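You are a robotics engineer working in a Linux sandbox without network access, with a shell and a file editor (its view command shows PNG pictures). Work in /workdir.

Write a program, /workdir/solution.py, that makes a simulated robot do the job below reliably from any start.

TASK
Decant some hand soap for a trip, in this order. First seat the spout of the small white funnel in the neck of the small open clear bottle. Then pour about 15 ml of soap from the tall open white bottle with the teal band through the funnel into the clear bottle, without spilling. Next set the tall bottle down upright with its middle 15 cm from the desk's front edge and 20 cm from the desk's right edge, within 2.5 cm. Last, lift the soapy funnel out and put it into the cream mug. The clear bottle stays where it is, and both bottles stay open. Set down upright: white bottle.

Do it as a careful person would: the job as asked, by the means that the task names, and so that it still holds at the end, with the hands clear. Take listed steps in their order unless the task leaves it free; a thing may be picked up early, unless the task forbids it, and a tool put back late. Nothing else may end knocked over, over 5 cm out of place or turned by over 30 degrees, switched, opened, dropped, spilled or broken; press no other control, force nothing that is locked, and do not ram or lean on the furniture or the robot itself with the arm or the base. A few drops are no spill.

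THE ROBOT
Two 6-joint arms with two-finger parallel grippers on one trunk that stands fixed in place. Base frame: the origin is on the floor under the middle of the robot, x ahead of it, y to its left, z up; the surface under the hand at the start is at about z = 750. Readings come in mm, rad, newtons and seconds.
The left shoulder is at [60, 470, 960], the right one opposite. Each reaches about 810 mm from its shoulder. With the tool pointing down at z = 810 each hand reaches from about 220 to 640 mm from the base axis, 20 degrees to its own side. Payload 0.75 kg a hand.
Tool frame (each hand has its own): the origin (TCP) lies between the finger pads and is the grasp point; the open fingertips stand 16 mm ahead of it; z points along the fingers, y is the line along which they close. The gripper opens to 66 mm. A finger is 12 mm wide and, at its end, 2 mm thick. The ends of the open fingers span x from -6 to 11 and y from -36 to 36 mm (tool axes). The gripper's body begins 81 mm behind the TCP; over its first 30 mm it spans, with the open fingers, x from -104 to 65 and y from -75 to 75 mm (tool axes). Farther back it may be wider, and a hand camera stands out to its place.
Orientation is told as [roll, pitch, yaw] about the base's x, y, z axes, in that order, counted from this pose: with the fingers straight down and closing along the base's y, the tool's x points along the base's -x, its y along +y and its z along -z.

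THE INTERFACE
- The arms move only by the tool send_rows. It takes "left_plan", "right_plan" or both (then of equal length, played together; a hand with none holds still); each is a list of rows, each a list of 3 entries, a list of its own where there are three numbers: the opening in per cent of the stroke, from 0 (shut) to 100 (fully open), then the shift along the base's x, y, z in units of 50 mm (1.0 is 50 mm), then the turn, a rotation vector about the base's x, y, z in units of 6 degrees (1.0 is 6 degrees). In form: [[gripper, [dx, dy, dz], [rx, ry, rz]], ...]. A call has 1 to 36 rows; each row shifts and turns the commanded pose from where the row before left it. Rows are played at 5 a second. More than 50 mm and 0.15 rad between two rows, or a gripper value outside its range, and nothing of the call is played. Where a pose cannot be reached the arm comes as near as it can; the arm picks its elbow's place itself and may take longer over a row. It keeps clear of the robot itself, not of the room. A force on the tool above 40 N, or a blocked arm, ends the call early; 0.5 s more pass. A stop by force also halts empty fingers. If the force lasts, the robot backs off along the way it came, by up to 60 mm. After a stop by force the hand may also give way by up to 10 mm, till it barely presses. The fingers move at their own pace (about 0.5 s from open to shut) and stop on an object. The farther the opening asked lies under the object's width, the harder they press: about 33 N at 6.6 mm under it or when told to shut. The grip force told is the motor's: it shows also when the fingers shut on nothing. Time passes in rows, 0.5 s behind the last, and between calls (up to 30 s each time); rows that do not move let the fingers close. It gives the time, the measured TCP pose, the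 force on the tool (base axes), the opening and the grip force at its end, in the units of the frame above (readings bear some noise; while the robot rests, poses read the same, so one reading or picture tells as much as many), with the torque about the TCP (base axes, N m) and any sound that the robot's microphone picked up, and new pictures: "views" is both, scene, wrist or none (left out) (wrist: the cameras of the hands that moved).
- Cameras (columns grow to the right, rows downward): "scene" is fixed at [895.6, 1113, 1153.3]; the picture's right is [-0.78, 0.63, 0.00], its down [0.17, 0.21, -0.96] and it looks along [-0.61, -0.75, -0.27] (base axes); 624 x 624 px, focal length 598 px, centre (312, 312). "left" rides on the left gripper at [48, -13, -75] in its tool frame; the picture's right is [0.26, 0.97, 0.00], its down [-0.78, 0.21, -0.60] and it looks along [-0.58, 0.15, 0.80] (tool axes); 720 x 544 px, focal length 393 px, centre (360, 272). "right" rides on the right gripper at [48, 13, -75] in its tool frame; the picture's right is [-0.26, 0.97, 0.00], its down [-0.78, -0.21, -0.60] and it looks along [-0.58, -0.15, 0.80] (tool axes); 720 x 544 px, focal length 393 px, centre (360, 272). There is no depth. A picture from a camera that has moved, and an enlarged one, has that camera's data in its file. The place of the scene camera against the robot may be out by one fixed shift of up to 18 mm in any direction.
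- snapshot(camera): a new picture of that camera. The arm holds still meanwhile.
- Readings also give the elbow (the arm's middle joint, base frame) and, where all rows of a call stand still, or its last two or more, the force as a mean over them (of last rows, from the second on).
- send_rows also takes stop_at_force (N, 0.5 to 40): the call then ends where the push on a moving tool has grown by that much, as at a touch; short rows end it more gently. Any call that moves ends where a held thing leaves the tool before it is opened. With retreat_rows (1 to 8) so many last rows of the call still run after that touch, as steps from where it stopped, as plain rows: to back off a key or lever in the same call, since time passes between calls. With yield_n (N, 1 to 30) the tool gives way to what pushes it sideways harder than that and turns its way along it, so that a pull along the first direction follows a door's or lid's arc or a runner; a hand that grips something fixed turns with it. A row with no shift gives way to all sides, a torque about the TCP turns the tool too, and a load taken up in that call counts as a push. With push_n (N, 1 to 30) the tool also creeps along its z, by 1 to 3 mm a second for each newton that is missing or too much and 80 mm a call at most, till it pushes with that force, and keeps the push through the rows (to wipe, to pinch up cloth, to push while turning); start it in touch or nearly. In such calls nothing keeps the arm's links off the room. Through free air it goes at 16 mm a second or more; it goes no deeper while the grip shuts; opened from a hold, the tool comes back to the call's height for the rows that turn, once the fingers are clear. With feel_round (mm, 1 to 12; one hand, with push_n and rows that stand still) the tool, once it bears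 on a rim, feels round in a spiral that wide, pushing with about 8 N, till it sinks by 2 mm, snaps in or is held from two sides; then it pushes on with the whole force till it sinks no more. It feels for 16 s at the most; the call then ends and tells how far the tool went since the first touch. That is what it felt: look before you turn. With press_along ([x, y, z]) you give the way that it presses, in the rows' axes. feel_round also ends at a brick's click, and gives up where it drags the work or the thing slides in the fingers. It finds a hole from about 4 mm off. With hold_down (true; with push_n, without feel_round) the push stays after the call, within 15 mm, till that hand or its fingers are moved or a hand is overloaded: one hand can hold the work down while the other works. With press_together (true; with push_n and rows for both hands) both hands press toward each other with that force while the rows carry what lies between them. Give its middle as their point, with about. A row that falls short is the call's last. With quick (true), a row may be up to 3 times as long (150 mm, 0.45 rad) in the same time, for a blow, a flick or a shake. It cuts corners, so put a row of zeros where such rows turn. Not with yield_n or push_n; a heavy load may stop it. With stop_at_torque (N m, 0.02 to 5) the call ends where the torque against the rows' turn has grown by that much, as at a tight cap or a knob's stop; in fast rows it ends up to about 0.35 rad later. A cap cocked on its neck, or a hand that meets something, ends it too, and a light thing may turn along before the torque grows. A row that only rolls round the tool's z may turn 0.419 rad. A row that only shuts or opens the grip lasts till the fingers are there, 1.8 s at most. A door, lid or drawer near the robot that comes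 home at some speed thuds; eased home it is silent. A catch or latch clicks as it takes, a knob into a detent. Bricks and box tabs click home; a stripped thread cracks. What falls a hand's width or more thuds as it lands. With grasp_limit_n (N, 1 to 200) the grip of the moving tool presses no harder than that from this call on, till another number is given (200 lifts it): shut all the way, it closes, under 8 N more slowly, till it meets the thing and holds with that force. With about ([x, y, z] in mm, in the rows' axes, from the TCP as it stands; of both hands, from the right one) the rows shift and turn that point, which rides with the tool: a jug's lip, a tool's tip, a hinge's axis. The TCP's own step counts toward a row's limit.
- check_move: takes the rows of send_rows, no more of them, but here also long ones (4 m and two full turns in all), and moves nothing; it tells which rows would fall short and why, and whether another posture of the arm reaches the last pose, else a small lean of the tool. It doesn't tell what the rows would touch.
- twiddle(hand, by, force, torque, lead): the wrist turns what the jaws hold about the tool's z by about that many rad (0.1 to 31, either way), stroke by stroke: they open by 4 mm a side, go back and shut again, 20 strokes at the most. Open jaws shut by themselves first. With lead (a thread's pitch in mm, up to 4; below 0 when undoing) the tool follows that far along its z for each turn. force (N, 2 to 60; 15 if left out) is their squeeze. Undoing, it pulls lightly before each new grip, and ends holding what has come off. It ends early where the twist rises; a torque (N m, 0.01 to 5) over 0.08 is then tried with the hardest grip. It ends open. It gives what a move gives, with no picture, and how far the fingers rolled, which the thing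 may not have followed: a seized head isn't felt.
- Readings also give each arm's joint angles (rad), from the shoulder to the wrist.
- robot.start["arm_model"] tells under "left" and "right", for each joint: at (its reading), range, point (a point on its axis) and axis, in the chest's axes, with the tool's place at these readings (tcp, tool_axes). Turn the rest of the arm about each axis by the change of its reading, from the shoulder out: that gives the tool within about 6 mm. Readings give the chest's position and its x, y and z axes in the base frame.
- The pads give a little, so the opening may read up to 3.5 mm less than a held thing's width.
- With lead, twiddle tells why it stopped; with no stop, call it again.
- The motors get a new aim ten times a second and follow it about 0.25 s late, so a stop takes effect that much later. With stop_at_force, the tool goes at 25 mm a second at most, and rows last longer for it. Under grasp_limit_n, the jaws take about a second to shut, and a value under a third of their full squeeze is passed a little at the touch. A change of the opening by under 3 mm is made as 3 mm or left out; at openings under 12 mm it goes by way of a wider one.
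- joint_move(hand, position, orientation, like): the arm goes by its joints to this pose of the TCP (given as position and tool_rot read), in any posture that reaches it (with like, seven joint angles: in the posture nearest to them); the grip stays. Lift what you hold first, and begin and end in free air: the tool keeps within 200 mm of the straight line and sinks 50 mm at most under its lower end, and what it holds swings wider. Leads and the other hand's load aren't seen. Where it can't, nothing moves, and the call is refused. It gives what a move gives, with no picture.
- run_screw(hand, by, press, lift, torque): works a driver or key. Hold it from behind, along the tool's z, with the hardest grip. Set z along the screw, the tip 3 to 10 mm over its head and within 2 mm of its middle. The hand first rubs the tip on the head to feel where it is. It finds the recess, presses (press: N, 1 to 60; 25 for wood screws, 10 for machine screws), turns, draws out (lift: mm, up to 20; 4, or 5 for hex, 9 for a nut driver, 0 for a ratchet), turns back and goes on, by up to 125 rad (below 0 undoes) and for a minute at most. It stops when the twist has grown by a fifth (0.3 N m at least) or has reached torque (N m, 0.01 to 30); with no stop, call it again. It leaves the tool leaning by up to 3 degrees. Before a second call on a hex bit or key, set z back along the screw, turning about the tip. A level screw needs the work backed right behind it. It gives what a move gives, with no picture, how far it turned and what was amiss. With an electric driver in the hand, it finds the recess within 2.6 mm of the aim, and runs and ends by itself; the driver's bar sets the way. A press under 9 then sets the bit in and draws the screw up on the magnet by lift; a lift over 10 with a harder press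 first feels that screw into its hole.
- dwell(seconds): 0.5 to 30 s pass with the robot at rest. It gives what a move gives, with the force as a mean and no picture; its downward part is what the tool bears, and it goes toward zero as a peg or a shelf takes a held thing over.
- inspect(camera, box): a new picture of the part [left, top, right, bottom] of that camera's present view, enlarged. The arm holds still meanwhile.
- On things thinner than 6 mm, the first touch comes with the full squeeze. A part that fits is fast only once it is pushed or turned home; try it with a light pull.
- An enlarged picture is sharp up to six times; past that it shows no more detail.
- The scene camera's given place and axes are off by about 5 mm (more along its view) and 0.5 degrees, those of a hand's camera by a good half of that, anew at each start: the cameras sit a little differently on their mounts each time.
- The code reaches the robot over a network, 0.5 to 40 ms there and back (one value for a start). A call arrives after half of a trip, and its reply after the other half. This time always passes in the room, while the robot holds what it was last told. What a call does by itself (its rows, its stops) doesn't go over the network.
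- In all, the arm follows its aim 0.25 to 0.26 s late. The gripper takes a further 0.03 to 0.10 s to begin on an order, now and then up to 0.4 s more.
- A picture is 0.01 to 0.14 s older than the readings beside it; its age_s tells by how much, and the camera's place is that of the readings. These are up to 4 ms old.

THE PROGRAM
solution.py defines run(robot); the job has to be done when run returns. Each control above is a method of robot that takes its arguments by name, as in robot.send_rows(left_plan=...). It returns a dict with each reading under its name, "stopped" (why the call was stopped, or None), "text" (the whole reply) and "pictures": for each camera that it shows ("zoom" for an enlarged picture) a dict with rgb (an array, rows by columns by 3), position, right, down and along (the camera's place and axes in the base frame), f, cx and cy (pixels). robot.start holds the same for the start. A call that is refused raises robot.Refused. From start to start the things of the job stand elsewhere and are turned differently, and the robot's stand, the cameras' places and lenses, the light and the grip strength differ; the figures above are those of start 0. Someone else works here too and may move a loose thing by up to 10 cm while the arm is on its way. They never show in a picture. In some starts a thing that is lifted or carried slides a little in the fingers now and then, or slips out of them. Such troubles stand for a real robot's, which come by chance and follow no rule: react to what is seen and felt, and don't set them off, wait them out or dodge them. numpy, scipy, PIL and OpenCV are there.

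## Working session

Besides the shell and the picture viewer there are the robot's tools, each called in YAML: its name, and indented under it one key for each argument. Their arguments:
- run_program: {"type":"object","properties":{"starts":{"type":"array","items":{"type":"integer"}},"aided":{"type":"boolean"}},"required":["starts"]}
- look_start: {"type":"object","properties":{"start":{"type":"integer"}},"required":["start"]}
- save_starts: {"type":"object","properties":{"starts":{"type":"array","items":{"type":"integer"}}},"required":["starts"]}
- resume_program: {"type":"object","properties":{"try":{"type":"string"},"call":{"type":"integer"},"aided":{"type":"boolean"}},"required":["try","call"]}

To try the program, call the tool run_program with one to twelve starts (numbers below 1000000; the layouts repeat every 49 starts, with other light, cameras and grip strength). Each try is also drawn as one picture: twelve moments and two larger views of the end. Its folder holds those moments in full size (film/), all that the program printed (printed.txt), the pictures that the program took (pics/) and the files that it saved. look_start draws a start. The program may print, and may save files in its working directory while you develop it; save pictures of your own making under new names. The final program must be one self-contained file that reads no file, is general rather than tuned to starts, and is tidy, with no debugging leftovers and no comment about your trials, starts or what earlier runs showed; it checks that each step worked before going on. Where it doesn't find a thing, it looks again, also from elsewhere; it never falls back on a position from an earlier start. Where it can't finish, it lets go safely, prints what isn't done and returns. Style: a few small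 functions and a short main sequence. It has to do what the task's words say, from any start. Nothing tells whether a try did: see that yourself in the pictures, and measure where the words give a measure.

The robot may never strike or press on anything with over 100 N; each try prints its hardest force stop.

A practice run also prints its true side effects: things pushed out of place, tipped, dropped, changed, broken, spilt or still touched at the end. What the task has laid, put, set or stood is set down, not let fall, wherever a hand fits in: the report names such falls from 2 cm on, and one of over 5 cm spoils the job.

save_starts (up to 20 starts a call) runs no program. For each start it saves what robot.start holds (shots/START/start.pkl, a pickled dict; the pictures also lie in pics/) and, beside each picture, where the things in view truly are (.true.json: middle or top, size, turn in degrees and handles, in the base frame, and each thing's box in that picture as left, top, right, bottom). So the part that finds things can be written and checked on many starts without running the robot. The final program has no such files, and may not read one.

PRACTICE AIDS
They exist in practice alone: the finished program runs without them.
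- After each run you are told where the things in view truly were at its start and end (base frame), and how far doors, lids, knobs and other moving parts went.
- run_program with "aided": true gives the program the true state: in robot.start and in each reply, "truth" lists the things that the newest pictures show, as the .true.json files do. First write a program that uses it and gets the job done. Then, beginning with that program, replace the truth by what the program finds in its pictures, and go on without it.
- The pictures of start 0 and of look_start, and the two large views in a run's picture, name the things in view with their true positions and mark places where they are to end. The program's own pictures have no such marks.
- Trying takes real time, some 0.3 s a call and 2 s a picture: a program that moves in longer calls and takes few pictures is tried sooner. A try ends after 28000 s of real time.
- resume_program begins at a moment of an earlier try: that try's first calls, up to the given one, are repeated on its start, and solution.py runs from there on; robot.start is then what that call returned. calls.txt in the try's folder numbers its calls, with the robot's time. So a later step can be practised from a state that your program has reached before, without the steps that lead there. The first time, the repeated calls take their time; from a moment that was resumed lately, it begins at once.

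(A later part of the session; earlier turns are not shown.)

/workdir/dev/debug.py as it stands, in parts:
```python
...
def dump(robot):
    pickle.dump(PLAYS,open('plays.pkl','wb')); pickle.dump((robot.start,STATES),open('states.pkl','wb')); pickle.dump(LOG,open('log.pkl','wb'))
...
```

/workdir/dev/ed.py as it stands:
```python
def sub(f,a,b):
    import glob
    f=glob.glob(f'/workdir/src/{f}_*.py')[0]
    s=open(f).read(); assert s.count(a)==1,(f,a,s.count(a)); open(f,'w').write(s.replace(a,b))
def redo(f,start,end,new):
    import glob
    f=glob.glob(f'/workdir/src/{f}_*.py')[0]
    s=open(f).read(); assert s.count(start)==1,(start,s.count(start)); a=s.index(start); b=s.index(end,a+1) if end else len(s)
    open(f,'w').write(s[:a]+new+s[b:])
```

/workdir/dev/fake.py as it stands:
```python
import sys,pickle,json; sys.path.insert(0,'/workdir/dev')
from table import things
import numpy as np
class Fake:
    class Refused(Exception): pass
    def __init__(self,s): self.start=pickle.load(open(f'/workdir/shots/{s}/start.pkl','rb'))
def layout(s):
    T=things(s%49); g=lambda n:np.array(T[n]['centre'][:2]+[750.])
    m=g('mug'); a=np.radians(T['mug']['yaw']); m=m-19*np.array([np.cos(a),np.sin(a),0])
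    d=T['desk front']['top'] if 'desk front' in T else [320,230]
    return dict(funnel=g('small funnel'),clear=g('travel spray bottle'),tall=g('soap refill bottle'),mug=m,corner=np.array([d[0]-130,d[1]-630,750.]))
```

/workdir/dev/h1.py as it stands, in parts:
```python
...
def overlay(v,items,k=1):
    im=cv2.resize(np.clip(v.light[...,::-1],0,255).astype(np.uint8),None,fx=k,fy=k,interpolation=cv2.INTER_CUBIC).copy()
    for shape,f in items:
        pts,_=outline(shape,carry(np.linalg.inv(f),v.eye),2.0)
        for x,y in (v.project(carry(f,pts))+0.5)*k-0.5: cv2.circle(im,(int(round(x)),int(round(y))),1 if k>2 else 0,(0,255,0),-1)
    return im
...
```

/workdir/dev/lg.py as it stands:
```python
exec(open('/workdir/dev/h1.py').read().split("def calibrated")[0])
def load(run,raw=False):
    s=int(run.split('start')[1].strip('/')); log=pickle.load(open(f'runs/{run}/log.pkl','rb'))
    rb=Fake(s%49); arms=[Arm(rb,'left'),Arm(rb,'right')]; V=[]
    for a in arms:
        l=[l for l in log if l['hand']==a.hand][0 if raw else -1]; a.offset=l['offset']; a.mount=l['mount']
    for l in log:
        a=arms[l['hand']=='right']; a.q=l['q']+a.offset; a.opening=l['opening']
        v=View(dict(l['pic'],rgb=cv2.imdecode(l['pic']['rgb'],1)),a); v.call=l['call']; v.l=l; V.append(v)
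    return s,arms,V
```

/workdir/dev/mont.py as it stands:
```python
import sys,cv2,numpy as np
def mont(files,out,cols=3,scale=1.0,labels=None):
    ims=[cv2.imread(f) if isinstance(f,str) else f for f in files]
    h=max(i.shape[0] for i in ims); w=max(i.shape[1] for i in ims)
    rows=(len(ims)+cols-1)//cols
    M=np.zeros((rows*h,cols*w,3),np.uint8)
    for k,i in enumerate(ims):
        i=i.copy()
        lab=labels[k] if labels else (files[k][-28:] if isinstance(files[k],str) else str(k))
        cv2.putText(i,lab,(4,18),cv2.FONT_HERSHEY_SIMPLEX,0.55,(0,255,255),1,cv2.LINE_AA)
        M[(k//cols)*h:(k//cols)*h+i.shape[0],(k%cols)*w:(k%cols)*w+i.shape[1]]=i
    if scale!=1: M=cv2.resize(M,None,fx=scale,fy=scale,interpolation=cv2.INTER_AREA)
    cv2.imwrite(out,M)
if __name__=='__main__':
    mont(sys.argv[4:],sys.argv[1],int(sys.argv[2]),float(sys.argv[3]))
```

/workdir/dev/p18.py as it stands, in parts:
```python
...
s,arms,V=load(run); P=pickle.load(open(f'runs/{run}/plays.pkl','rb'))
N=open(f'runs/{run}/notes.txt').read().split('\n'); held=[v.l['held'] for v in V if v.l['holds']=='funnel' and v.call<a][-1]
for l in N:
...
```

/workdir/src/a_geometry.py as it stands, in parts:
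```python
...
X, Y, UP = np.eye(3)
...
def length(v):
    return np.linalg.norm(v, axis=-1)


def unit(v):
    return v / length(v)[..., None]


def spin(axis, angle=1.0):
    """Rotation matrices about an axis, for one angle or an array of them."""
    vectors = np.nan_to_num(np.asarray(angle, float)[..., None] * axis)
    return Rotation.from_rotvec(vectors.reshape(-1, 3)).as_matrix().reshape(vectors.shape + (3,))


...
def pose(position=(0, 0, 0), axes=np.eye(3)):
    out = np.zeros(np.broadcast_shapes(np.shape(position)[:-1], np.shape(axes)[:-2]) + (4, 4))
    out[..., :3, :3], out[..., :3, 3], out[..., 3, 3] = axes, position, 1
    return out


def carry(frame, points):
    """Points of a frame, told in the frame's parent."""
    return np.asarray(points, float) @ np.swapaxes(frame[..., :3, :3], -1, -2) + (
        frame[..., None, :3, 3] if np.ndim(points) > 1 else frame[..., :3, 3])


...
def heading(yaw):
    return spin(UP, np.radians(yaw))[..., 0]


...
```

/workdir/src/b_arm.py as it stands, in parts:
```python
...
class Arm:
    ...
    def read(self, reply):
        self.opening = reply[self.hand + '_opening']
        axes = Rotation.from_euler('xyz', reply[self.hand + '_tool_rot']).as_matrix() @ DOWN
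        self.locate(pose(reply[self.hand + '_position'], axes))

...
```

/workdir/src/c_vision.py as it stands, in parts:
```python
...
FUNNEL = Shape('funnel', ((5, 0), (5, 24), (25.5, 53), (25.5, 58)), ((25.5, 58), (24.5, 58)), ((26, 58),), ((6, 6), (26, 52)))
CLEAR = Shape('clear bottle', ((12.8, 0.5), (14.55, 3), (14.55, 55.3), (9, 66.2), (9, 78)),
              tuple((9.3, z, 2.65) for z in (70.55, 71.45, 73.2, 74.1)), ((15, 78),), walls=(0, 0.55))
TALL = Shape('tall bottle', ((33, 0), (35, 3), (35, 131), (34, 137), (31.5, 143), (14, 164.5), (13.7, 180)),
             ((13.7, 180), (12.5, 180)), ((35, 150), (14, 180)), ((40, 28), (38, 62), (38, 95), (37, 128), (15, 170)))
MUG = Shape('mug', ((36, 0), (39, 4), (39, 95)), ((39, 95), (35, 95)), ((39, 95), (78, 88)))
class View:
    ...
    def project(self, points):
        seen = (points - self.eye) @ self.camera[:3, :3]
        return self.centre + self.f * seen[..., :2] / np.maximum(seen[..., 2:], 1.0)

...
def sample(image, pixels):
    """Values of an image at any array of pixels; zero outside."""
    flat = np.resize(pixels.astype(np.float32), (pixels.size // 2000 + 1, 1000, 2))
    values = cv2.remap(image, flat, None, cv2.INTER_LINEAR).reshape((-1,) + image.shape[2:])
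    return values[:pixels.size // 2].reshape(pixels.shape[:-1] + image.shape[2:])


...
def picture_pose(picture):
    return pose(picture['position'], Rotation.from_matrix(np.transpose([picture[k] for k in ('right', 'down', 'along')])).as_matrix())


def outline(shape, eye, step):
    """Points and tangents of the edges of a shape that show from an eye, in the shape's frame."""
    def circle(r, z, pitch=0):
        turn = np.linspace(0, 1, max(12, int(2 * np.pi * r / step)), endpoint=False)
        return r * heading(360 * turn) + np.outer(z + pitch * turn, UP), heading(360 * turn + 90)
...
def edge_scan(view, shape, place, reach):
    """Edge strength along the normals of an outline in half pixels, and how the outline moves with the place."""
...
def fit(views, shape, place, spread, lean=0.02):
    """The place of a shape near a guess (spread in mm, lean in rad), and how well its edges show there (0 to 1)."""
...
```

```bash
cd /workdir; python3 - <<'E'
import json,glob
f=sorted(glob.glob('/workdir/shots/3/pics/*.true.json'))[0]
print(open(f).read()[:1500])
E
cat > dev/ov.py <<'E'
# overlay: ov.py RUN SHAPE calls...
exec(open('/workdir/dev/lg.py').read())
import re
s,arms,V=load(sys.argv[1]); shape=globals()[sys.argv[2]]; cs=list(map(int,sys.argv[3:]))
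notes=open(f'runs/{sys.argv[1]}/notes.txt').read().split('\n')
ims=[]
for c in cs:
    v=[v for v in V if v.call==c][0]
    l=[l for l in notes if l.strip().startswith(f'{c} see')][0]
    n=[float(x) for x in re.findall(r'-?\d+\.\d*',l)]
    ax=np.array([n[3]/100,n[4]/100,0]); ax[2]=np.sqrt(1-ax@ax)
    P=pose(n[:3],spin(unit(np.cross(UP,ax)+1e-9),np.arccos(ax[2])))
    im=np.clip(v.light[:,:,::-1]*1.1,0,255).astype(np.uint8).copy()
    pts,_=outline(shape,carry(np.linalg.inv(P),v.eye),3)
    for p in v.project(carry(P,pts)): cv2.circle(im,tuple(np.rint(p*8).astype(int)),8,(0,0,255),-1,cv2.LINE_AA,3)
    im=im[::-1,::-1]
    ims.append(cv2.resize(im,(720,544)))
ims+=[0*ims[0]]*(len(ims)%2)
cv2.imwrite('dev/m.png',np.vstack([np.hstack(ims[i:i+2]) for i in range(0,len(ims),2)]))
E
python3 dev/ov.py 036_start12 TALL 132 136 146 157
```

```text
{"time_s": 0.0, "things": [{"name": "small funnel", "centre": [432.0, 57.0, 779.0], "size": [52.0, 49.0, 58.0], "yaw": 1.0, "tilt": 0, "foot_top_z": [750.0, 808.0], "box": [212, 136, 267, 201]}, {"name": "travel spray bottle", "centre": [496.0, -21.0, 789.0], "size": [29.0, 29.0, 78.0], "yaw": 145.0, "tilt": 0, "foot_top_z": [750.0, 828.0]}, {"name": "soap refill bottle", "centre": [425.0, -87.0, 840.0], "size": [70.0, 70.0, 180.0], "yaw": 92.0, "tilt": 0, "foot_top_z": [750.0, 930.0], "box": [0, 43, 116, 147]}, {"name": "desk front", "top": [320.0, 280.0, 750.0], "size": [1160.0, 230.0], "yaw": -90.0}, {"name": "mug", "centre": [352.0, 178.0, 797.0], "size": [116.0, 78.0, 95.0], "yaw": -112.0, "tilt": 0, "foot_top_z": [750.0, 845.0], "handles": [[332.0, 129.0, 805.0]], "box": [346, 51, 500, 201]}, {"name": "clear sprayer hood", "centre": [620.0, 1.0, 836.0], "size": [20.0, 19.0, 24.0], "yaw": -90.0, "tilt": 1, "foot_top_z": [823.0,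 848.0], "box": [135, 330, 162, 359]}, {"name": "sprayer button", "centre": [620.0, 1.0, 837.0], "handles": [[621.0, 1.0, 843.0]], "moves": "slides", "axis": [-0.01, -0.01, -1.0], "now": -0.0, "shut_open": [0.0, 4.0], "box": [141, 337, 158, 353]}, {"name": "sprayer top", "centre": [620.0, 1.0, 790.0], "size": [25.0, 24.0, 79.0], "yaw": -90.0, "tilt": 1, "foot_top_z": [750.0, 830.0], "box": [143, 287, 181, 343]}, {"name": "refill cap", "centre": [500.0, -230.0, 759.0], "size": [35.0, 34.0, 17.0], "yaw": -90.0, "tilt": 0, "foot_top_z": [750.0, 767.0]
```

View /workdir/dev/m.png

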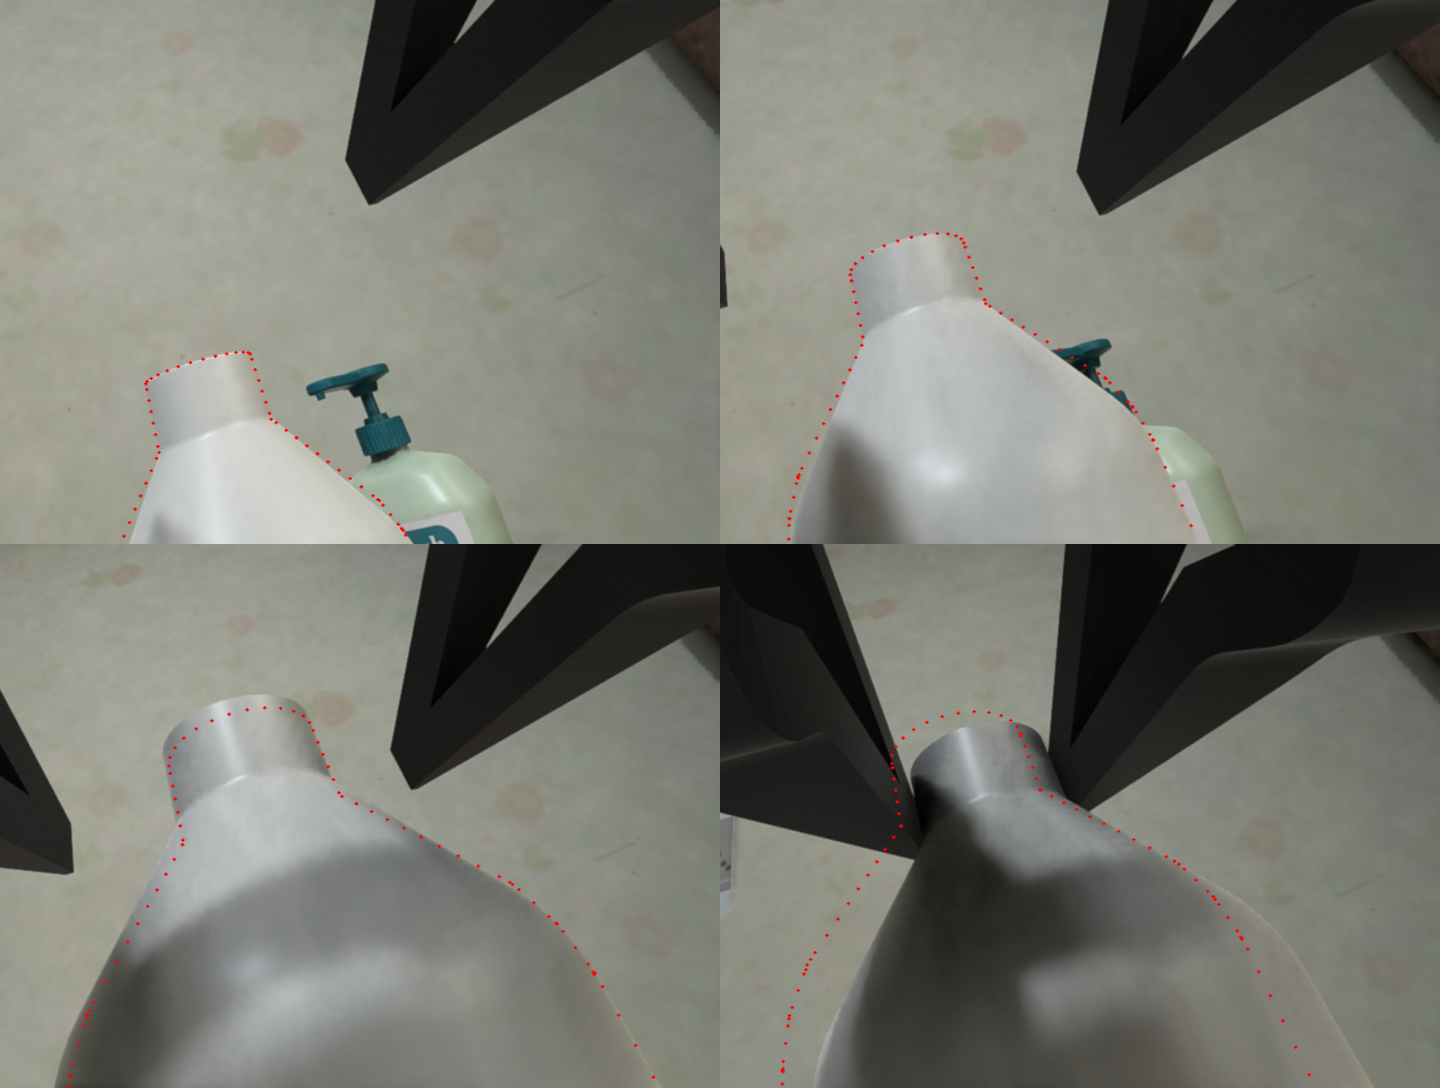

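```bash
cd /workdir; cat dev/h1.py | head -30; cat > dev/pf.py <<'E'
exec(open('/workdir/dev/lg.py').read())
import re
from scipy.optimize import minimize
def noted(run,c):
    l=[l for l in open(f'runs/{run}/notes.txt') if l.strip().startswith(f'{c} see')][0]
    n=[float(x) for x in re.findall(r'-?\d+\.\d*',l)]
    ax=np.array([n[3]/100,n[4]/100,0]); ax[2]=np.sqrt(1-ax@ax)
    return pose(n[:3],spin(unit(np.cross(UP,ax)+1e-9),np.arccos(ax[2])))
data=[]
for run,cs in (('036_start12',[134,136,138,146,206,208,210,273,275,277]),('036_start3',[147,149,151,153,155,212,216,287,291])):
    s,arms,V=load(run)
    for c in cs: data.append([[v for v in V if v.call==c][0],noted(run,c)])
def shape(p): return TALL._replace(profile=((33,0),(35,3),(35,p[0]),(p[1],137),(p[2],143),(p[3],150),(p[4],157),(p[5],p[6]),(13.7,180)))
def resid(v,sh,P):
    edge,slope,move=edge_scan(v,sh,P,1.0)
    m=slope.shape[1]//2
    return edge,slope,move
p=np.array([131,34,31.5,25.8,20.1,14,164.5])
def score(p):
    sh=shape(p); t=0
    for v,P in data:
        edge,slope,move=edge_scan(v,sh,P,1.0); m=edge.shape[1]//2
        e=gaussian_filter1d(edge,2.0)[:,m]; seen=slope[:,m]>0
        t+=e[seen].mean()
    return t/len(data)
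for it in range(6):
    sh=shape(p); sc=[]
    for d in data:
        c=[fit([d[0]],sh,d[1],sp,0.02) for sp in ((2,5) if it<3 else (1.5,))]
        d[1],s_=max(c,key=lambda f:f[1]); sc.append(s_)
    print(it,p.round(2),np.round(np.mean(sc),3),np.round(sc,2),flush=True)
    for i in range(len(p)):
        c=[p+np.eye(len(p))[i]*dd*(3 if i==0 else 1) for dd in (0,-.9,-.45,-.2,.2,.45)]
        p=c[int(np.argmax([score(x) for x in c]))]
print(p)
for v,P in data: print(v.call,carry(P,172*UP).round(1),(100*P[:2,2]).round(1))
E
time python3 dev/pf.py
```

```text
import os,glob,time; os.chdir('/workdir')
exec(''.join(open(f).read() for f in sorted(glob.glob('src/[abc]_*.py'))))
from fake import *
from mont import mont
np.set_printoptions(precision=1,suppress=True,linewidth=200)
SH=dict(funnel=FUNNEL,clear=CLEAR,tall=TALL,mug=MUG)
def overlay(v,items,k=1):
    im=cv2.resize(np.clip(v.light[...,::-1],0,255).astype(np.uint8),None,fx=k,fy=k,interpolation=cv2.INTER_CUBIC).copy()
    for shape,f in items:
        pts,_=outline(shape,carry(np.linalg.inv(f),v.eye),2.0)
        for x,y in (v.project(carry(f,pts))+0.5)*k-0.5: cv2.circle(im,(int(round(x)),int(round(y))),1 if k>2 else 0,(0,255,0),-1)
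    return im
def calibrated(f):
    s=int(f.split('start')[1].split('/')[0]); log=pickle.load(open(f,'rb'))
    rb=Fake(s%49); arms=[Arm(rb,'left'),Arm(rb,'right')]
    for a,l in zip(arms,log): a.mount=np.linalg.inv(l['pose'])@picture_pose(l['pic'])
    V=[]
    for l in log:
        a=arms[l['hand']=='right']; a.q=l['q']; a.opening=l['opening']; V.append(View(l['pic'],a))
    return s,arms,V,calibrate(arms,V)
if __name__=='__main__':
  for f in sorted(glob.glob(sys.argv[1]+'*/log.pkl')):
    t=time.time(); s,arms,V,med=calibrated(f); P=layout(s)
    print(s,round(time.time()-t,1),round(med,2),*[np.degrees(a.offset) for a in arms])
    xs,ys=combinations(np.arange(200,660,4),np.arange(-330,520,4)); places=pose(np.c_[xs,ys,0*xs+DESK])
    o='    '
    for n,sh in SH.items():
        t=time.time(); sc=search(V,sh,places,4); d=length(places[:,:3,3]-P[n]); k=np.argmax(np.where(d<10,sc,-9)); j=np.argmax(np.where(d>25,sc,-9))
        o+=f'{n} {sc[k]:.2f} {places[k,:2,3]-P[n][:2]} false {sc[j]:.2f} {places[j,:2,3]} ({time.time()-t:.0f}s) | '
    print(o)
0 [131.   34.   31.5  25.8  20.1  14.  164.5] 0.339 [0.3 0.3 0.3 0.3 0.3 0.3 0.3 0.3 0.3 0.3 0.4 0.4 0.4 0.4 0.3 0.4 0.4 0.4 0.3]
1 [129.7  34.   30.6  25.8  19.6  14.  164.7] 0.401 [0.4 0.4 0.3 0.4 0.4 0.4 0.3 0.4 0.4 0.4 0.4 0.4 0.4 0.4 0.4 0.5 0.4 0.4 0.4]
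2 [129.1  34.   30.6  25.6  19.4  14.  164.9] 0.418 [0.4 0.4 0.3 0.5 0.4 0.4 0.4 0.4 0.4 0.4 0.4 0.4 0.4 0.4 0.5 0.5 0.5 0.4 0.4]
3 [129.1  34.   30.6  25.6  19.4  14.  164.9] 0.419 [0.4 0.4 0.3 0.5 0.4 0.4 0.4 0.4 0.4 0.4 0.4 0.4 0.4 0.4 0.5 0.5 0.5 0.4 0.4]
4 [129.1  34.   30.6  25.6  19.4  14.  164.9] 0.419 [0.4 0.4 0.3 0.5 0.4 0.4 0.4 0.4 0.4 0.4 0.4 0.4 0.4 0.4 0.5 0.5 0.5 0.4 0.4]
5 [129.1  34.   30.6  25.6  19.4  14.  164.9] 0.42 [0.4 0.4 0.3 0.5 0.4 0.4 0.4 0.4 0.4 0.4 0.4 0.4 0.4 0.4 0.5 0.5 0.5 0.4 0.4]
[129.1  34.   30.6  25.6  19.5  14.  164.9]
134 [ 431.6 -216.   919.7] [-0.5  2.2]
136 [ 430.6 -216.2  919.8] [-2.5  1.7]
138 [ 429.7 -216.2  917. ] [-4.3  1.6]
146 [ 429.3 -216.2  918.5] [-2.2  0.8]
206 [ 430.4 -219.4  919.7] [0.2 1.4]
208 [ 430.7 -219.4  919.7] [-0.6  1.5]
210 [ 429.1 -219.1  917.7] [-2.6  0.4]
273 [ 427.8 -218.5  917.9] [-1.1  0.9]
275 [ 428.7 -218.1  919.7] [-0.9  1.6]
277 [ 427.2 -218.2  917.8] [-1.7  0.9]
147 [426.1 -90.2 923.7] [-1.9 -0.7]
149 [427.3 -91.3 924.9] [-5.3 -0.3]
151 [427.4 -91.  923.4] [-5.8 -0.6]
153 [427.6 -90.8 923.1] [-3.  -0.7]
155 [427.5 -90.9 923.2] [-3.5 -0.7]
212 [425.3 -89.  923.3] [-4.9 -1. ]
216 [426.1 -88.5 923.2] [-2.9 -0.7]
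287 [426.1 -88.1 923.7] [-5.  -0.3]
291 [426.5 -87.9 923.1] [-2.9 -0.7]
real	0m56.879s
user	1m10.472s
sys	0m2.483s
```

```bash
cd /workdir; cat > solution.py <<'E'
import numpy as np,pickle
def run(robot):
    p=robot.start['pictures']['scene']; t=[t for t in robot.start['truth'] if t['name']=='soap refill bottle'][0]
    out=[]
    for dz,h in ((0,52),(50,26)):
        d=np.array(t['centre'])+[0,0,dz]-p['position']; u=p['cx']+p['f']*(d@p['right'])/(d@p['along']); v=p['cy']+p['f']*(d@p['down'])/(d@p['along'])
        out.append(robot.inspect(camera='scene',box=[int(u-h),int(v-h),int(u+h),int(v+h)])['pictures']['zoom'])
    pickle.dump((t,out),open('z.pkl','wb'))
E
```

```text
(no output)
```

run_program:
  starts: [3]
  aided: true

```text
start 3: the program ran to its end; ended at 0 s after 2 calls; force stops 0; side effects: none; picture: runs/037_start3/film.png
truly, at the start (base frame, mm): small funnel middle [432.0, 57.0, 779.0], turned 1.0 degrees; travel spray bottle middle [496.0, -21.0, 789.0], turned 145.0 degrees; soap refill bottle middle [425.0, -87.0, 840.0], turned 92.0 degrees; desk front top [320.0, 280.0, 750.0], turned -90.0 degrees; mug middle [352.0, 178.0, 797.0], turned -112.0 degrees; clear sprayer hood middle [620.0, 1.0, 836.0], turned -90.0 degrees; sprayer button middle [620.0, 1.0, 837.0], slid to -0.0 (shut 0.0, open 4.0); sprayer top middle [620.0, 1.0, 790.0], turned -90.0 degrees; refill cap middle [500.0, -230.0, 759.0], turned -90.0 degrees; crumpled tissue middle [622.0, 319.0, 757.0], its own corners [[555.0, 332.0, 760.0], [608.0, 255.0, 758.0], [688.0, 299.0, 756.0], [653.0, 386.0, 755.0]], 74% lying open
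truly, at the end (base frame, mm): small funnel middle [432.0, 57.0, 779.0], turned 1.0 degrees; travel spray bottle middle [496.0, -21.0, 789.0], turned 145.0 degrees; soap refill bottle middle [425.0, -87.0, 840.0], turned 92.0 degrees; desk front top [320.0, 280.0, 750.0], turned -90.0 degrees; mug middle [352.0, 178.0, 797.0], turned -112.0 degrees; clear sprayer hood middle [620.0, 1.0, 836.0], turned -90.0 degrees; sprayer button middle [620.0, 1.0, 837.0], slid to -0.0 (shut 0.0, open 4.0); sprayer top middle [620.0, 1.0, 790.0], turned -90.0 degrees; refill cap middle [500.0, -230.0, 759.0], turned -90.0 degrees; crumpled tissue middle [622.0, 319.0, 757.0], its own corners [[555.0, 332.0, 760.0], [608.0, 255.0, 758.0], [688.0, 299.0, 756.0], [653.0, 386.0, 755.0]], 74% lying open
truly, parts that move: sprayer button slides from 0 (shut) to 4 (open) mm: -0 at the start, -0 to -0 on the way, -0 at the end
```

```bash
cd /workdir; python3 - <<'E'
import pickle,cv2,numpy as np
t,o=pickle.load(open('runs/037_start3/z.pkl','rb'))
cv2.imwrite('dev/m.png',np.hstack([p['rgb'][...,::-1] for p in o])); print(o[0]['rgb'].shape,o[0]['f'],o[1]['f'])
E
```

```text
(624, 624, 3) 3800.6 7601.2
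```

View /workdir/dev/m.png

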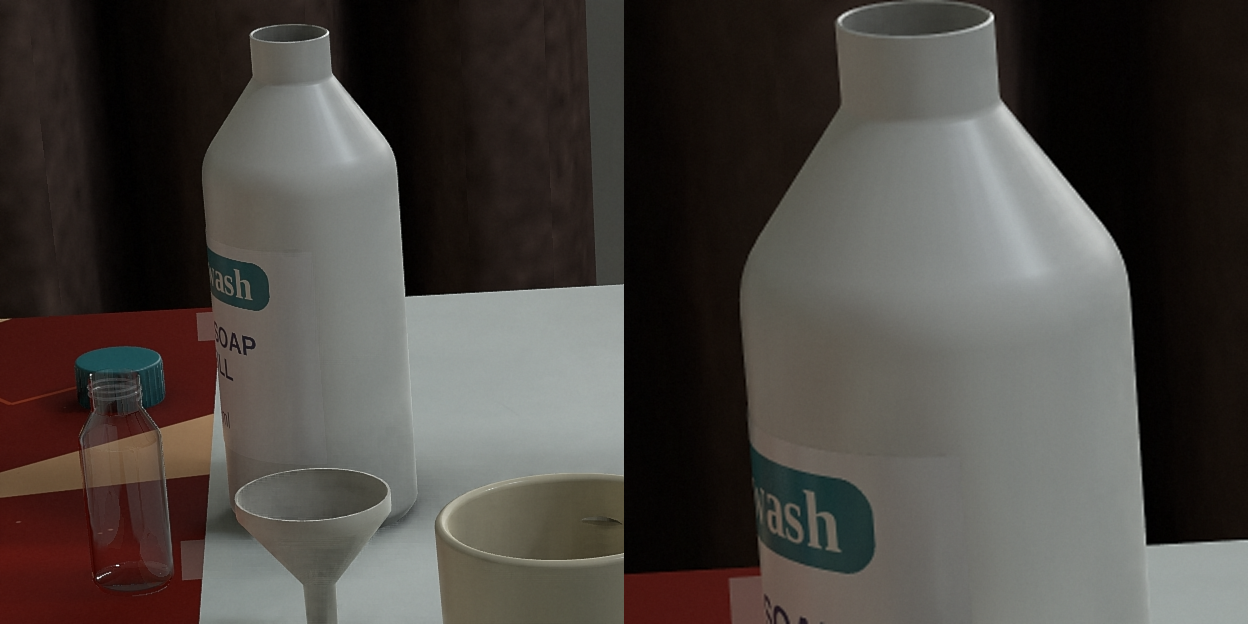

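```bash
cd /workdir; cat > dev/pf2.py <<'E'
exec(open('/workdir/dev/h1.py').read().split("def calibrated")[0])
np.set_printoptions(precision=2)
t,o=pickle.load(open('runs/037_start3/z.pkl','rb'))
class SV(View):
    def __init__(s,p):
        s.f,s.centre=p['f'],np.array([p['cx'],p['cy']])-.5; s.light=cv2.GaussianBlur(p['rgb'].astype(np.float32),(0,0),.7)
        s.camera=picture_pose(p); s.eye=s.camera[:3,3]; s.free=np.ones(s.light.shape[:2],np.float32)
v0,v=map(SV,o)
P=pose([425,-87,750.])
P,sc=fit([v0],TALL,P,10,.01); print(P[:3,3],sc)
P,sc=fit([v0],TALL,P,2,.01); print(P[:3,3],sc)
P,sc=fit([v],TALL,P,1,.003); print(P[:3,3],sc)
e=carry(np.linalg.inv(P),v.eye); a=np.degrees(np.arctan2(e[1],e[0])); el=np.arctan2(e[2]-150,length(e[:2])); print('elev',np.degrees(el))
# half widths in the plane through the axis
for z in list(range(100,128,5))+list(np.arange(128,183,2.)):
    r=np.arange(8,45,.05); w=[]
    for s in(-1,1):
        g=sample(v.light.mean(-1),v.project(carry(P,r[:,None]*heading(a+90*s)+z*UP)))
        d=-np.gradient(gaussian_filter1d(g,3)); w.append(r[np.argmax(d*(r>12))])
    print(z,np.round(w,2),np.round(np.mean(w),2),np.round(np.interp(z,*np.transpose(TALL.profile)[::-1]),2))
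cv2.imwrite('dev/m.png',np.hstack([overlay(x,[(TALL,P)]) for x in(v0,v)]))
E
python3 dev/pf2.py
```

```text
[426.89 -88.7  763.91] 0.547389404296875
[427.09 -88.01 764.03] 0.5345846275727911
[427.14 -87.48 763.89] 0.47974080731791835
elev 14.589102677420579
100 [31.35 35.1 ] 33.23 35.0
105 [35.15 35.05] 35.1 35.0
110 [35.   35.05] 35.03 35.0
115 [34.95 35.05] 35.0 35.0
120 [34.9  35.05] 34.98 35.0
125 [34.95 35.05] 35.0 35.0
128.0 [35.   34.95] 34.98 35.0
130.0 [34.85 34.9 ] 34.88 35.0
132.0 [34.65 34.75] 34.7 34.83
134.0 [34.2  34.25] 34.23 34.5
136.0 [33.65 33.6 ] 33.63 34.17
138.0 [32.8  32.85] 32.83 33.58
140.0 [31.6  31.75] 31.68 32.75
142.0 [30.35 30.45] 30.4 31.92
144.0 [29.   29.05] 29.03 30.69
146.0 [27.55 27.65] 27.6 29.06
148.0 [26.15 26.2 ] 26.18 27.43
150.0 [24.75 24.75] 24.75 25.8
152.0 [23.3  23.35] 23.33 24.17
154.0 [21.95 21.9 ] 21.93 22.55
156.0 [20.5  20.45] 20.48 20.92
158.0 [19.15 19.  ] 19.08 19.29
160.0 [17.7  17.55] 17.63 17.66
162.0 [16.35 16.15] 16.25 16.03
164.0 [14.9 14.7] 14.8 14.41
166.0 [14.15 13.85] 14.0 13.97
168.0 [14.25 13.75] 14.0 13.93
170.0 [14.15 13.85] 14.0 13.89
172.0 [14.25 13.8 ] 14.03 13.85
174.0 [14.2  13.75] 13.98 13.82
176.0 [14.25 13.85] 14.05 13.78
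178.0 [14.25 13.75] 14.0 13.74
180.0 [13.8  13.75] 13.78 13.7
182.0 [12. 12.] 12.0 13.7
```

View /workdir/dev/m.png

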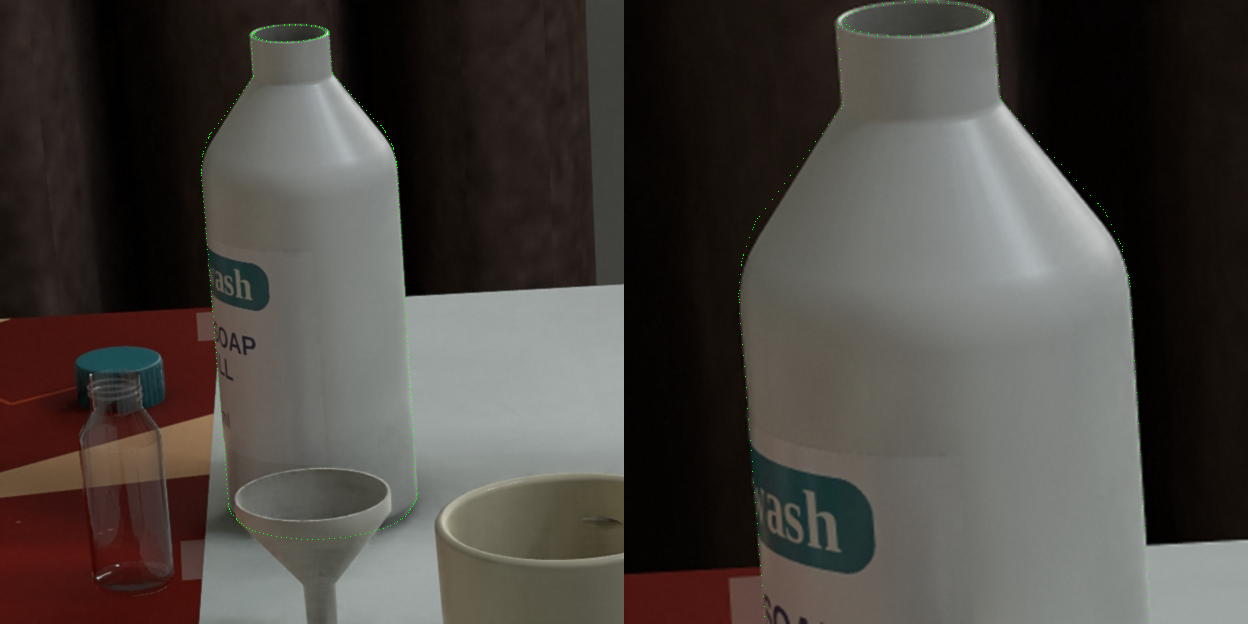

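```bash
cd /workdir; cat > solution.py <<'E'
import numpy as np,pickle
def run(robot):
    p=robot.start['pictures']['scene']; out={}
    for n,h in (('small funnel',20),('travel spray bottle',22),('mug',34)):
        t=[t for t in robot.start['truth'] if t['name']==n]
        if not t: continue
        t=t[0]
        d=np.array(t['centre'])-p['position']; u=p['cx']+p['f']*(d@p['right'])/(d@p['along']); v=p['cy']+p['f']*(d@p['down'])/(d@p['along'])
        h+=6
        out[n]=t,robot.inspect(camera='scene',box=[int(u-h),int(v-h),int(u+h),int(v+h)])['pictures']['zoom']
    pickle.dump(out,open('z.pkl','wb'))
E
PYTHONPATH=dev python3 - <<'E'
from ed import *
sub('c',"((33, 0), (35, 3), (35, 131), (34, 137), (31.5, 143), (14, 164.5), (13.7, 180)),\n             ((13.7, 180), (12.5, 180))","((33, 0), (35, 3), (35, 129), (34.2, 134), (32.3, 138.5), (14, 164.8), (14, 180)),\n             ((14, 180), (13, 180))")
E
```

```text
(no output)
```

run_program:
  starts: [3,12]
  aided: true

```text
start 3: the program ran to its end; ended at 0 s after 3 calls; force stops 0; side effects: none; picture: runs/038_start3/film.png
truly, at the start (base frame, mm): small funnel middle [432.0, 57.0, 779.0], turned 1.0 degrees; travel spray bottle middle [496.0, -21.0, 789.0], turned 145.0 degrees; soap refill bottle middle [425.0, -87.0, 840.0], turned 92.0 degrees; desk front top [320.0, 280.0, 750.0], turned -90.0 degrees; mug middle [352.0, 178.0, 797.0], turned -112.0 degrees; clear sprayer hood middle [620.0, 1.0, 836.0], turned -90.0 degrees; sprayer button middle [620.0, 1.0, 837.0], slid to -0.0 (shut 0.0, open 4.0); sprayer top middle [620.0, 1.0, 790.0], turned -90.0 degrees; refill cap middle [500.0, -230.0, 759.0], turned -90.0 degrees; crumpled tissue middle [622.0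, 319.0, 757.0], its own corners [[555.0, 332.0, 760.0], [608.0, 255.0, 758.0], [688.0, 299.0, 756.0], [653.0, 386.0, 755.0]], 74% lying open
truly, at the end (base frame, mm): small funnel middle [432.0, 57.0, 779.0], turned 1.0 degrees; travel spray bottle middle [496.0, -21.0, 789.0], turned 145.0 degrees; soap refill bottle middle [425.0, -87.0, 840.0], turned 92.0 degrees; desk front top [320.0, 280.0, 750.0], turned -90.0 degrees; mug middle [352.0, 178.0, 797.0], turned -112.0 degrees; clear sprayer hood middle [620.0, 1.0, 836.0], turned -90.0 degrees; sprayer button middle [620.0, 1.0, 837.0], slid to -0.0 (shut 0.0, open 4.0); sprayer top middle [620.0, 1.0, 790.0], turned -90.0 degrees; refill cap middle [500.0, -230.0, 759.0], turned -90.0 degrees; crumpled tissue middle [622.0, 319.0, 757.0], its own corners [[555.0, 332.0, 760.0], [608.0, 255.0, 758.0], [688.0, 299.0, 756.0], [653.0, 386.0, 755.0]], 74% lying open
truly, parts that move: sprayer button slides from 0 (shut) to 4 (open) mm: -0 at the start, -0 to -0 on the way, -0 at the end

start 12: the program ran to its end; ended at 0 s after 3 calls; force stops 0; side effects: none; picture: runs/038_start12/film.png
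truly, at the start (base frame, mm): small funnel middle [441.0, 48.0, 779.0], turned -56.0 degrees; travel spray bottle middle [522.0, -127.0, 789.0], turned 31.0 degrees; soap refill bottle middle [433.0, -214.0, 840.0], turned -59.0 degrees; desk front top [320.0, 180.0, 750.0], turned -90.0 degrees; mug middle [262.0, 233.0, 797.0], turned -52.0 degrees; refill cap middle [500.0, -330.0, 759.0], turned -90.0 degrees; clear sprayer hood middle [620.0, -99.0, 836.0], turned -90.0 degrees; sprayer button middle [620.0, -99.0, 837.0], slid to -0.0 (shut 0.0, open 4.0); hand soap pump middle [726.0, -286.0, 937.0], slid to -0.0 (shut 0.0, open 13.0); sprayer top middle [620.0, -100.0, 790.0], turned -90.0 degrees
truly, at the end (base frame, mm): small funnel middle [441.0, 48.0, 779.0], turned -56.0 degrees; travel spray bottle middle [522.0, -127.0, 789.0], turned 31.0 degrees; soap refill bottle middle [433.0, -214.0, 840.0], turned -59.0 degrees; desk front top [320.0, 180.0, 750.0], turned -90.0 degrees; mug middle [262.0, 233.0, 797.0], turned -52.0 degrees; refill cap middle [500.0, -330.0, 759.0], turned -90.0 degrees; clear sprayer hood middle [620.0, -99.0, 836.0], turned -90.0 degrees; sprayer button middle [620.0, -99.0, 837.0], slid to -0.0 (shut 0.0, open 4.0); hand soap pump middle [726.0, -286.0, 937.0], slid to -0.0 (shut 0.0, open 13.0); sprayer top middle [620.0, -100.0, 790.0], turned -90.0 degrees
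truly, parts that move: sprayer button slides from 0 (shut) to 4 (open) mm: -0 at the start, -0 to -0 on the way, -0 at the end; hand soap pump slides from 0 (shut) to 13 (open) mm: -0 at the start, -0 to -0 on the way, -0 at the end
```

```bash
cd /workdir; cat > dev/pf3.py <<'E'
exec(open('/workdir/dev/h1.py').read().split("def calibrated")[0])
np.set_printoptions(precision=2)
class SV(View):
    def __init__(s,p):
        s.f,s.centre=p['f'],np.array([p['cx'],p['cy']])-.5; s.light=cv2.GaussianBlur(p['rgb'].astype(np.float32),(0,0),.7)
        s.camera=picture_pose(p); s.eye=s.camera[:3,3]; s.free=np.ones(s.light.shape[:2],np.float32)
rows=[]
for run in('038_start3','038_start12'):
  o=pickle.load(open(f'runs/{run}/z.pkl','rb')); ims=[]
  for n,sh in(('small funnel',FUNNEL),('travel spray bottle',CLEAR)):
    t,p=o[n]; v=SV(p); P=pose(t['centre'][:2]+[750.])
    for sp in(10,3,1): P,sc=fit([v],sh,P,sp,.003)
    d=P[:3,3]-(t['centre'][:2]+[750.]); d-= (d@v.camera[:3,2])*v.camera[:3,2]; P[:3,3]=np.array(t['centre'][:2]+[750.])+d
    print(run,n,P[:3,3],sc); e=carry(np.linalg.inv(P),v.eye); a=np.degrees(np.arctan2(e[1],e[0]))
    s_=''
    for z in (np.r_[5,12,20:60:3.] if sh is FUNNEL else np.r_[5:55:8,54:79:2.]):
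        r0=np.interp(z,*np.transpose(sh.profile)[::-1]); r=np.arange(r0-1.5,r0+2,.05); w=[]
        for s in(-1,1):
            g=np.mean([sample(v.light,v.project(carry(P,r[:,None]*heading(a+90*s)+(z+k)*UP))) for k in(-.1,0,.1)],0)
            dd=length(np.gradient(gaussian_filter1d(g,2,axis=0),axis=0)); w.append(r[np.argmax(dd)])
        s_+=f'{z:.0f}:{np.mean(w):.2f}/{r0:.2f} '
    print(s_)
    im=overlay(v,[(sh,P)]); ims.append(cv2.convertScaleAbs(im,alpha=1.4))
  rows.append(np.hstack(ims))
cv2.imwrite('dev/m.png',np.vstack(rows))
E
python3 dev/pf3.py
```

```text
038_start3 small funnel [432.05  51.81 760.64] 0.5351830885815526
5:5.05/5.00 12:5.15/5.00 20:5.27/5.00 23:5.32/5.00 26:7.24/6.41 29:8.08/8.53 32:10.33/10.66 35:12.63/12.78 38:15.02/14.90 41:17.69/17.02 44:20.06/19.14 47:22.36/21.26 50:24.58/23.38 53:26.08/25.50 56:25.43/25.50 59:25.63/25.50 
038_start3 travel spray bottle [499.5  -28.32 763.58] 0.46015533106920886
5:15.35/14.55 13:16.00/14.55 21:15.08/14.55 29:15.95/14.55 37:15.43/14.55 45:14.55/14.55 53:14.75/14.55 54:15.70/14.55 56:15.62/14.19 58:13.80/13.18 60:13.01/12.16 62:11.21/11.14 64:10.42/10.12 66:10.65/9.10 68:9.65/9.00 70:9.22/9.00 72:9.20/9.00 74:10.82/9.00 76:10.40/9.00 78:10.45/9.00 
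038_start12 small funnel [450.43  35.5  757.85] 0.4215905964374542
5:5.02/5.00 12:5.22/5.00 20:5.40/5.00 23:5.40/5.00 26:6.14/6.41 29:8.78/8.53 32:11.38/10.66 35:13.88/12.78 38:16.22/14.90 41:17.52/17.02 44:19.54/19.14 47:22.91/21.26 50:23.35/23.38 53:25.08/25.50 56:25.00/25.50 59:25.13/25.50 
038_start12 travel spray bottle [ 537.89 -145.39  759.19] 0.4044339194226621
5:15.80/14.55 13:14.80/14.55 21:14.60/14.55 29:15.08/14.55 37:15.83/14.55 45:15.28/14.55 53:15.98/14.55 54:15.03/14.55 56:15.24/14.19 58:13.75/13.18 60:13.08/12.16 62:12.24/11.14 64:10.65/10.12 66:9.40/9.10 68:8.32/9.00 70:9.15/9.00 72:8.77/9.00 74:9.97/9.00 76:10.20/9.00 78:9.80/9.00 
```

View /workdir/dev/m.png

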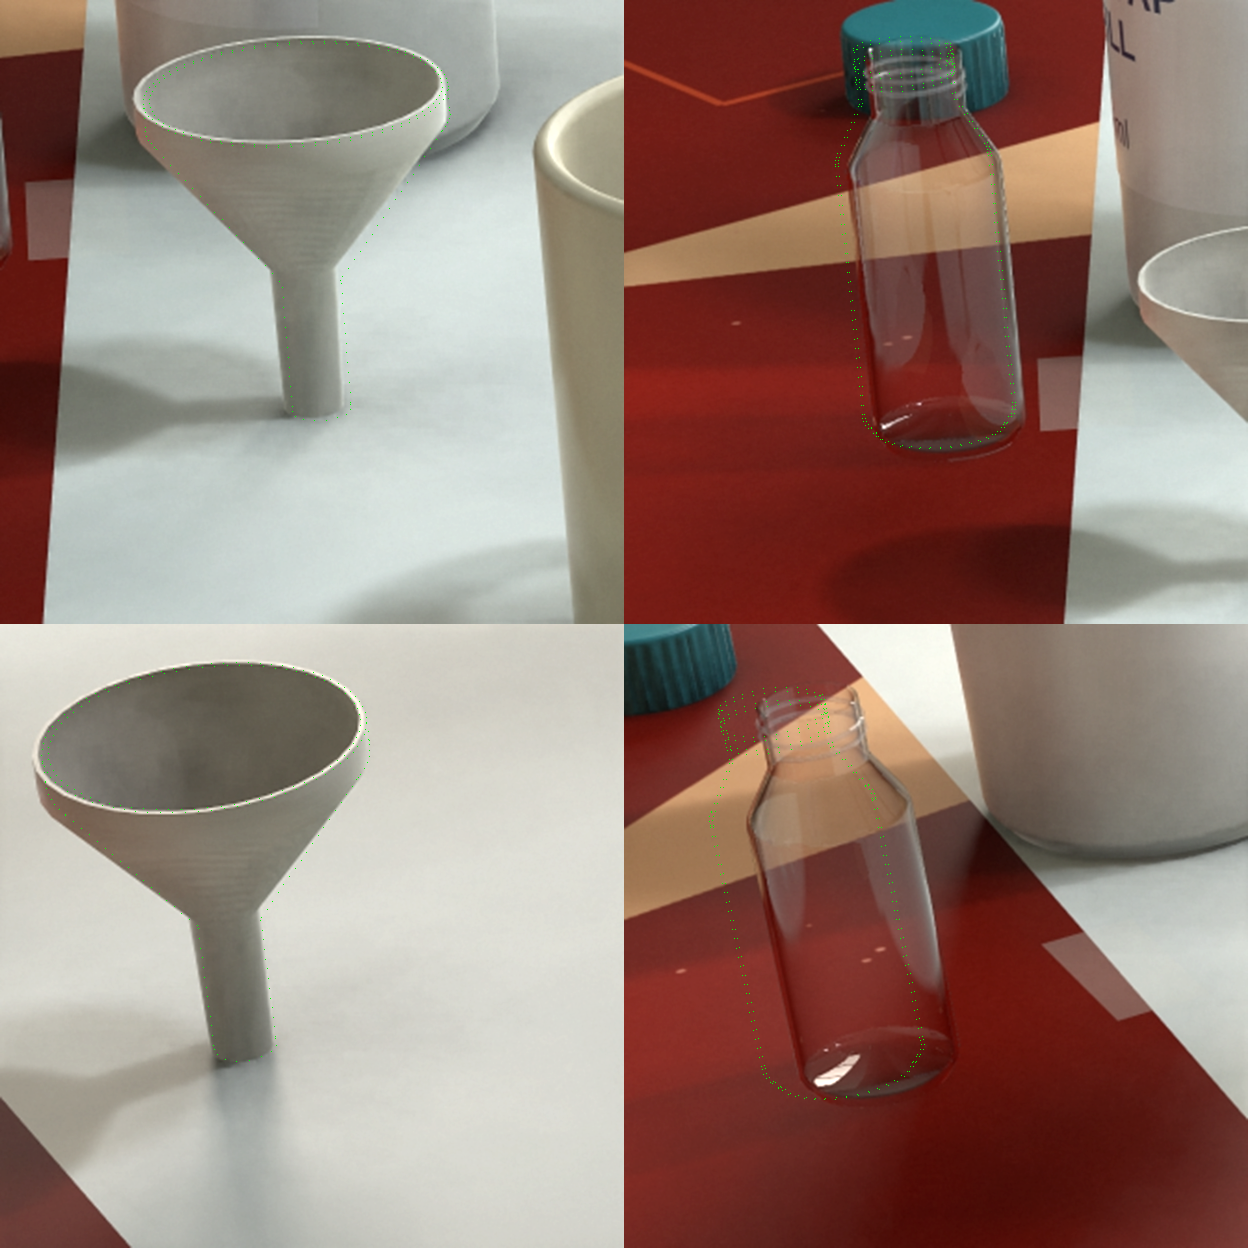

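```bash
cd /workdir; sed -i 's/d-= (d@v.camera\[:3,2\])\*v.camera\[:3,2\]/u=unit(P[:3,3]+40*UP-v.eye); print("depth",d@u); d-=(d@u)*u/' dev/pf3.py; python3 dev/pf3.py; python3 - <<'E'
import cv2
im=cv2.imread('/workdir/dev/m.png'); cv2.imwrite('/workdir/dev/m.png',cv2.resize(im[624:1130,:1000],None,fx=1.6,fy=1.6,interpolation=cv2.INTER_CUBIC))
E
```

```text
depth -7.577014409927869
038_start3 small funnel [433.5   52.57 761.83] 0.5351830885815526
5:4.92/5.00 12:5.07/5.00 20:5.25/5.00 23:5.35/5.00 26:5.94/6.41 29:8.43/8.53 32:10.91/10.66 35:13.35/12.78 38:15.80/14.90 41:18.34/17.02 44:20.44/19.14 47:22.91/21.26 50:25.15/23.38 53:26.13/25.50 56:25.08/25.50 59:25.33/25.50 
depth 11.487643391309067
038_start3 travel spray bottle [497.52 -25.62 763.4 ] 0.46015533106920886
5:14.33/14.55 13:14.40/14.55 21:13.83/14.55 29:13.95/14.55 37:13.95/14.55 45:14.35/14.55 53:14.00/14.55 54:14.08/14.55 56:13.39/14.19 58:12.53/13.18 60:11.86/12.16 62:10.34/11.14 64:9.17/10.12 66:8.45/9.10 68:8.52/9.00 70:9.00/9.00 72:9.05/9.00 74:9.12/9.00 76:8.55/9.00 78:8.65/9.00 
depth 1.617029714403162
038_start12 small funnel [452.06  38.27 759.56] 0.4215905964374542
5:5.00/5.00 12:5.17/5.00 20:5.37/5.00 23:5.37/5.00 26:6.11/6.41 29:8.73/8.53 32:11.36/10.66 35:13.98/12.78 38:16.45/14.90 41:17.44/17.02 44:20.41/19.14 47:22.41/21.26 50:23.48/23.38 53:25.03/25.50 56:24.88/25.50 59:25.03/25.50 
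depth 24.966523675279124
038_start12 travel spray bottle [ 534.06 -135.68  761.62] 0.4044339194226621
5:14.30/14.55 13:14.00/14.55 21:14.23/14.55 29:14.40/14.55 37:14.40/14.55 45:14.08/14.55 53:13.93/14.55 54:14.13/14.55 56:13.57/14.19 58:12.45/13.18 60:11.51/12.16 62:10.34/11.14 64:9.85/10.12 66:8.85/9.10 68:8.90/9.00 70:8.40/9.00 72:7.97/9.00 74:9.15/9.00 76:8.65/9.00 78:8.32/9.00 
```

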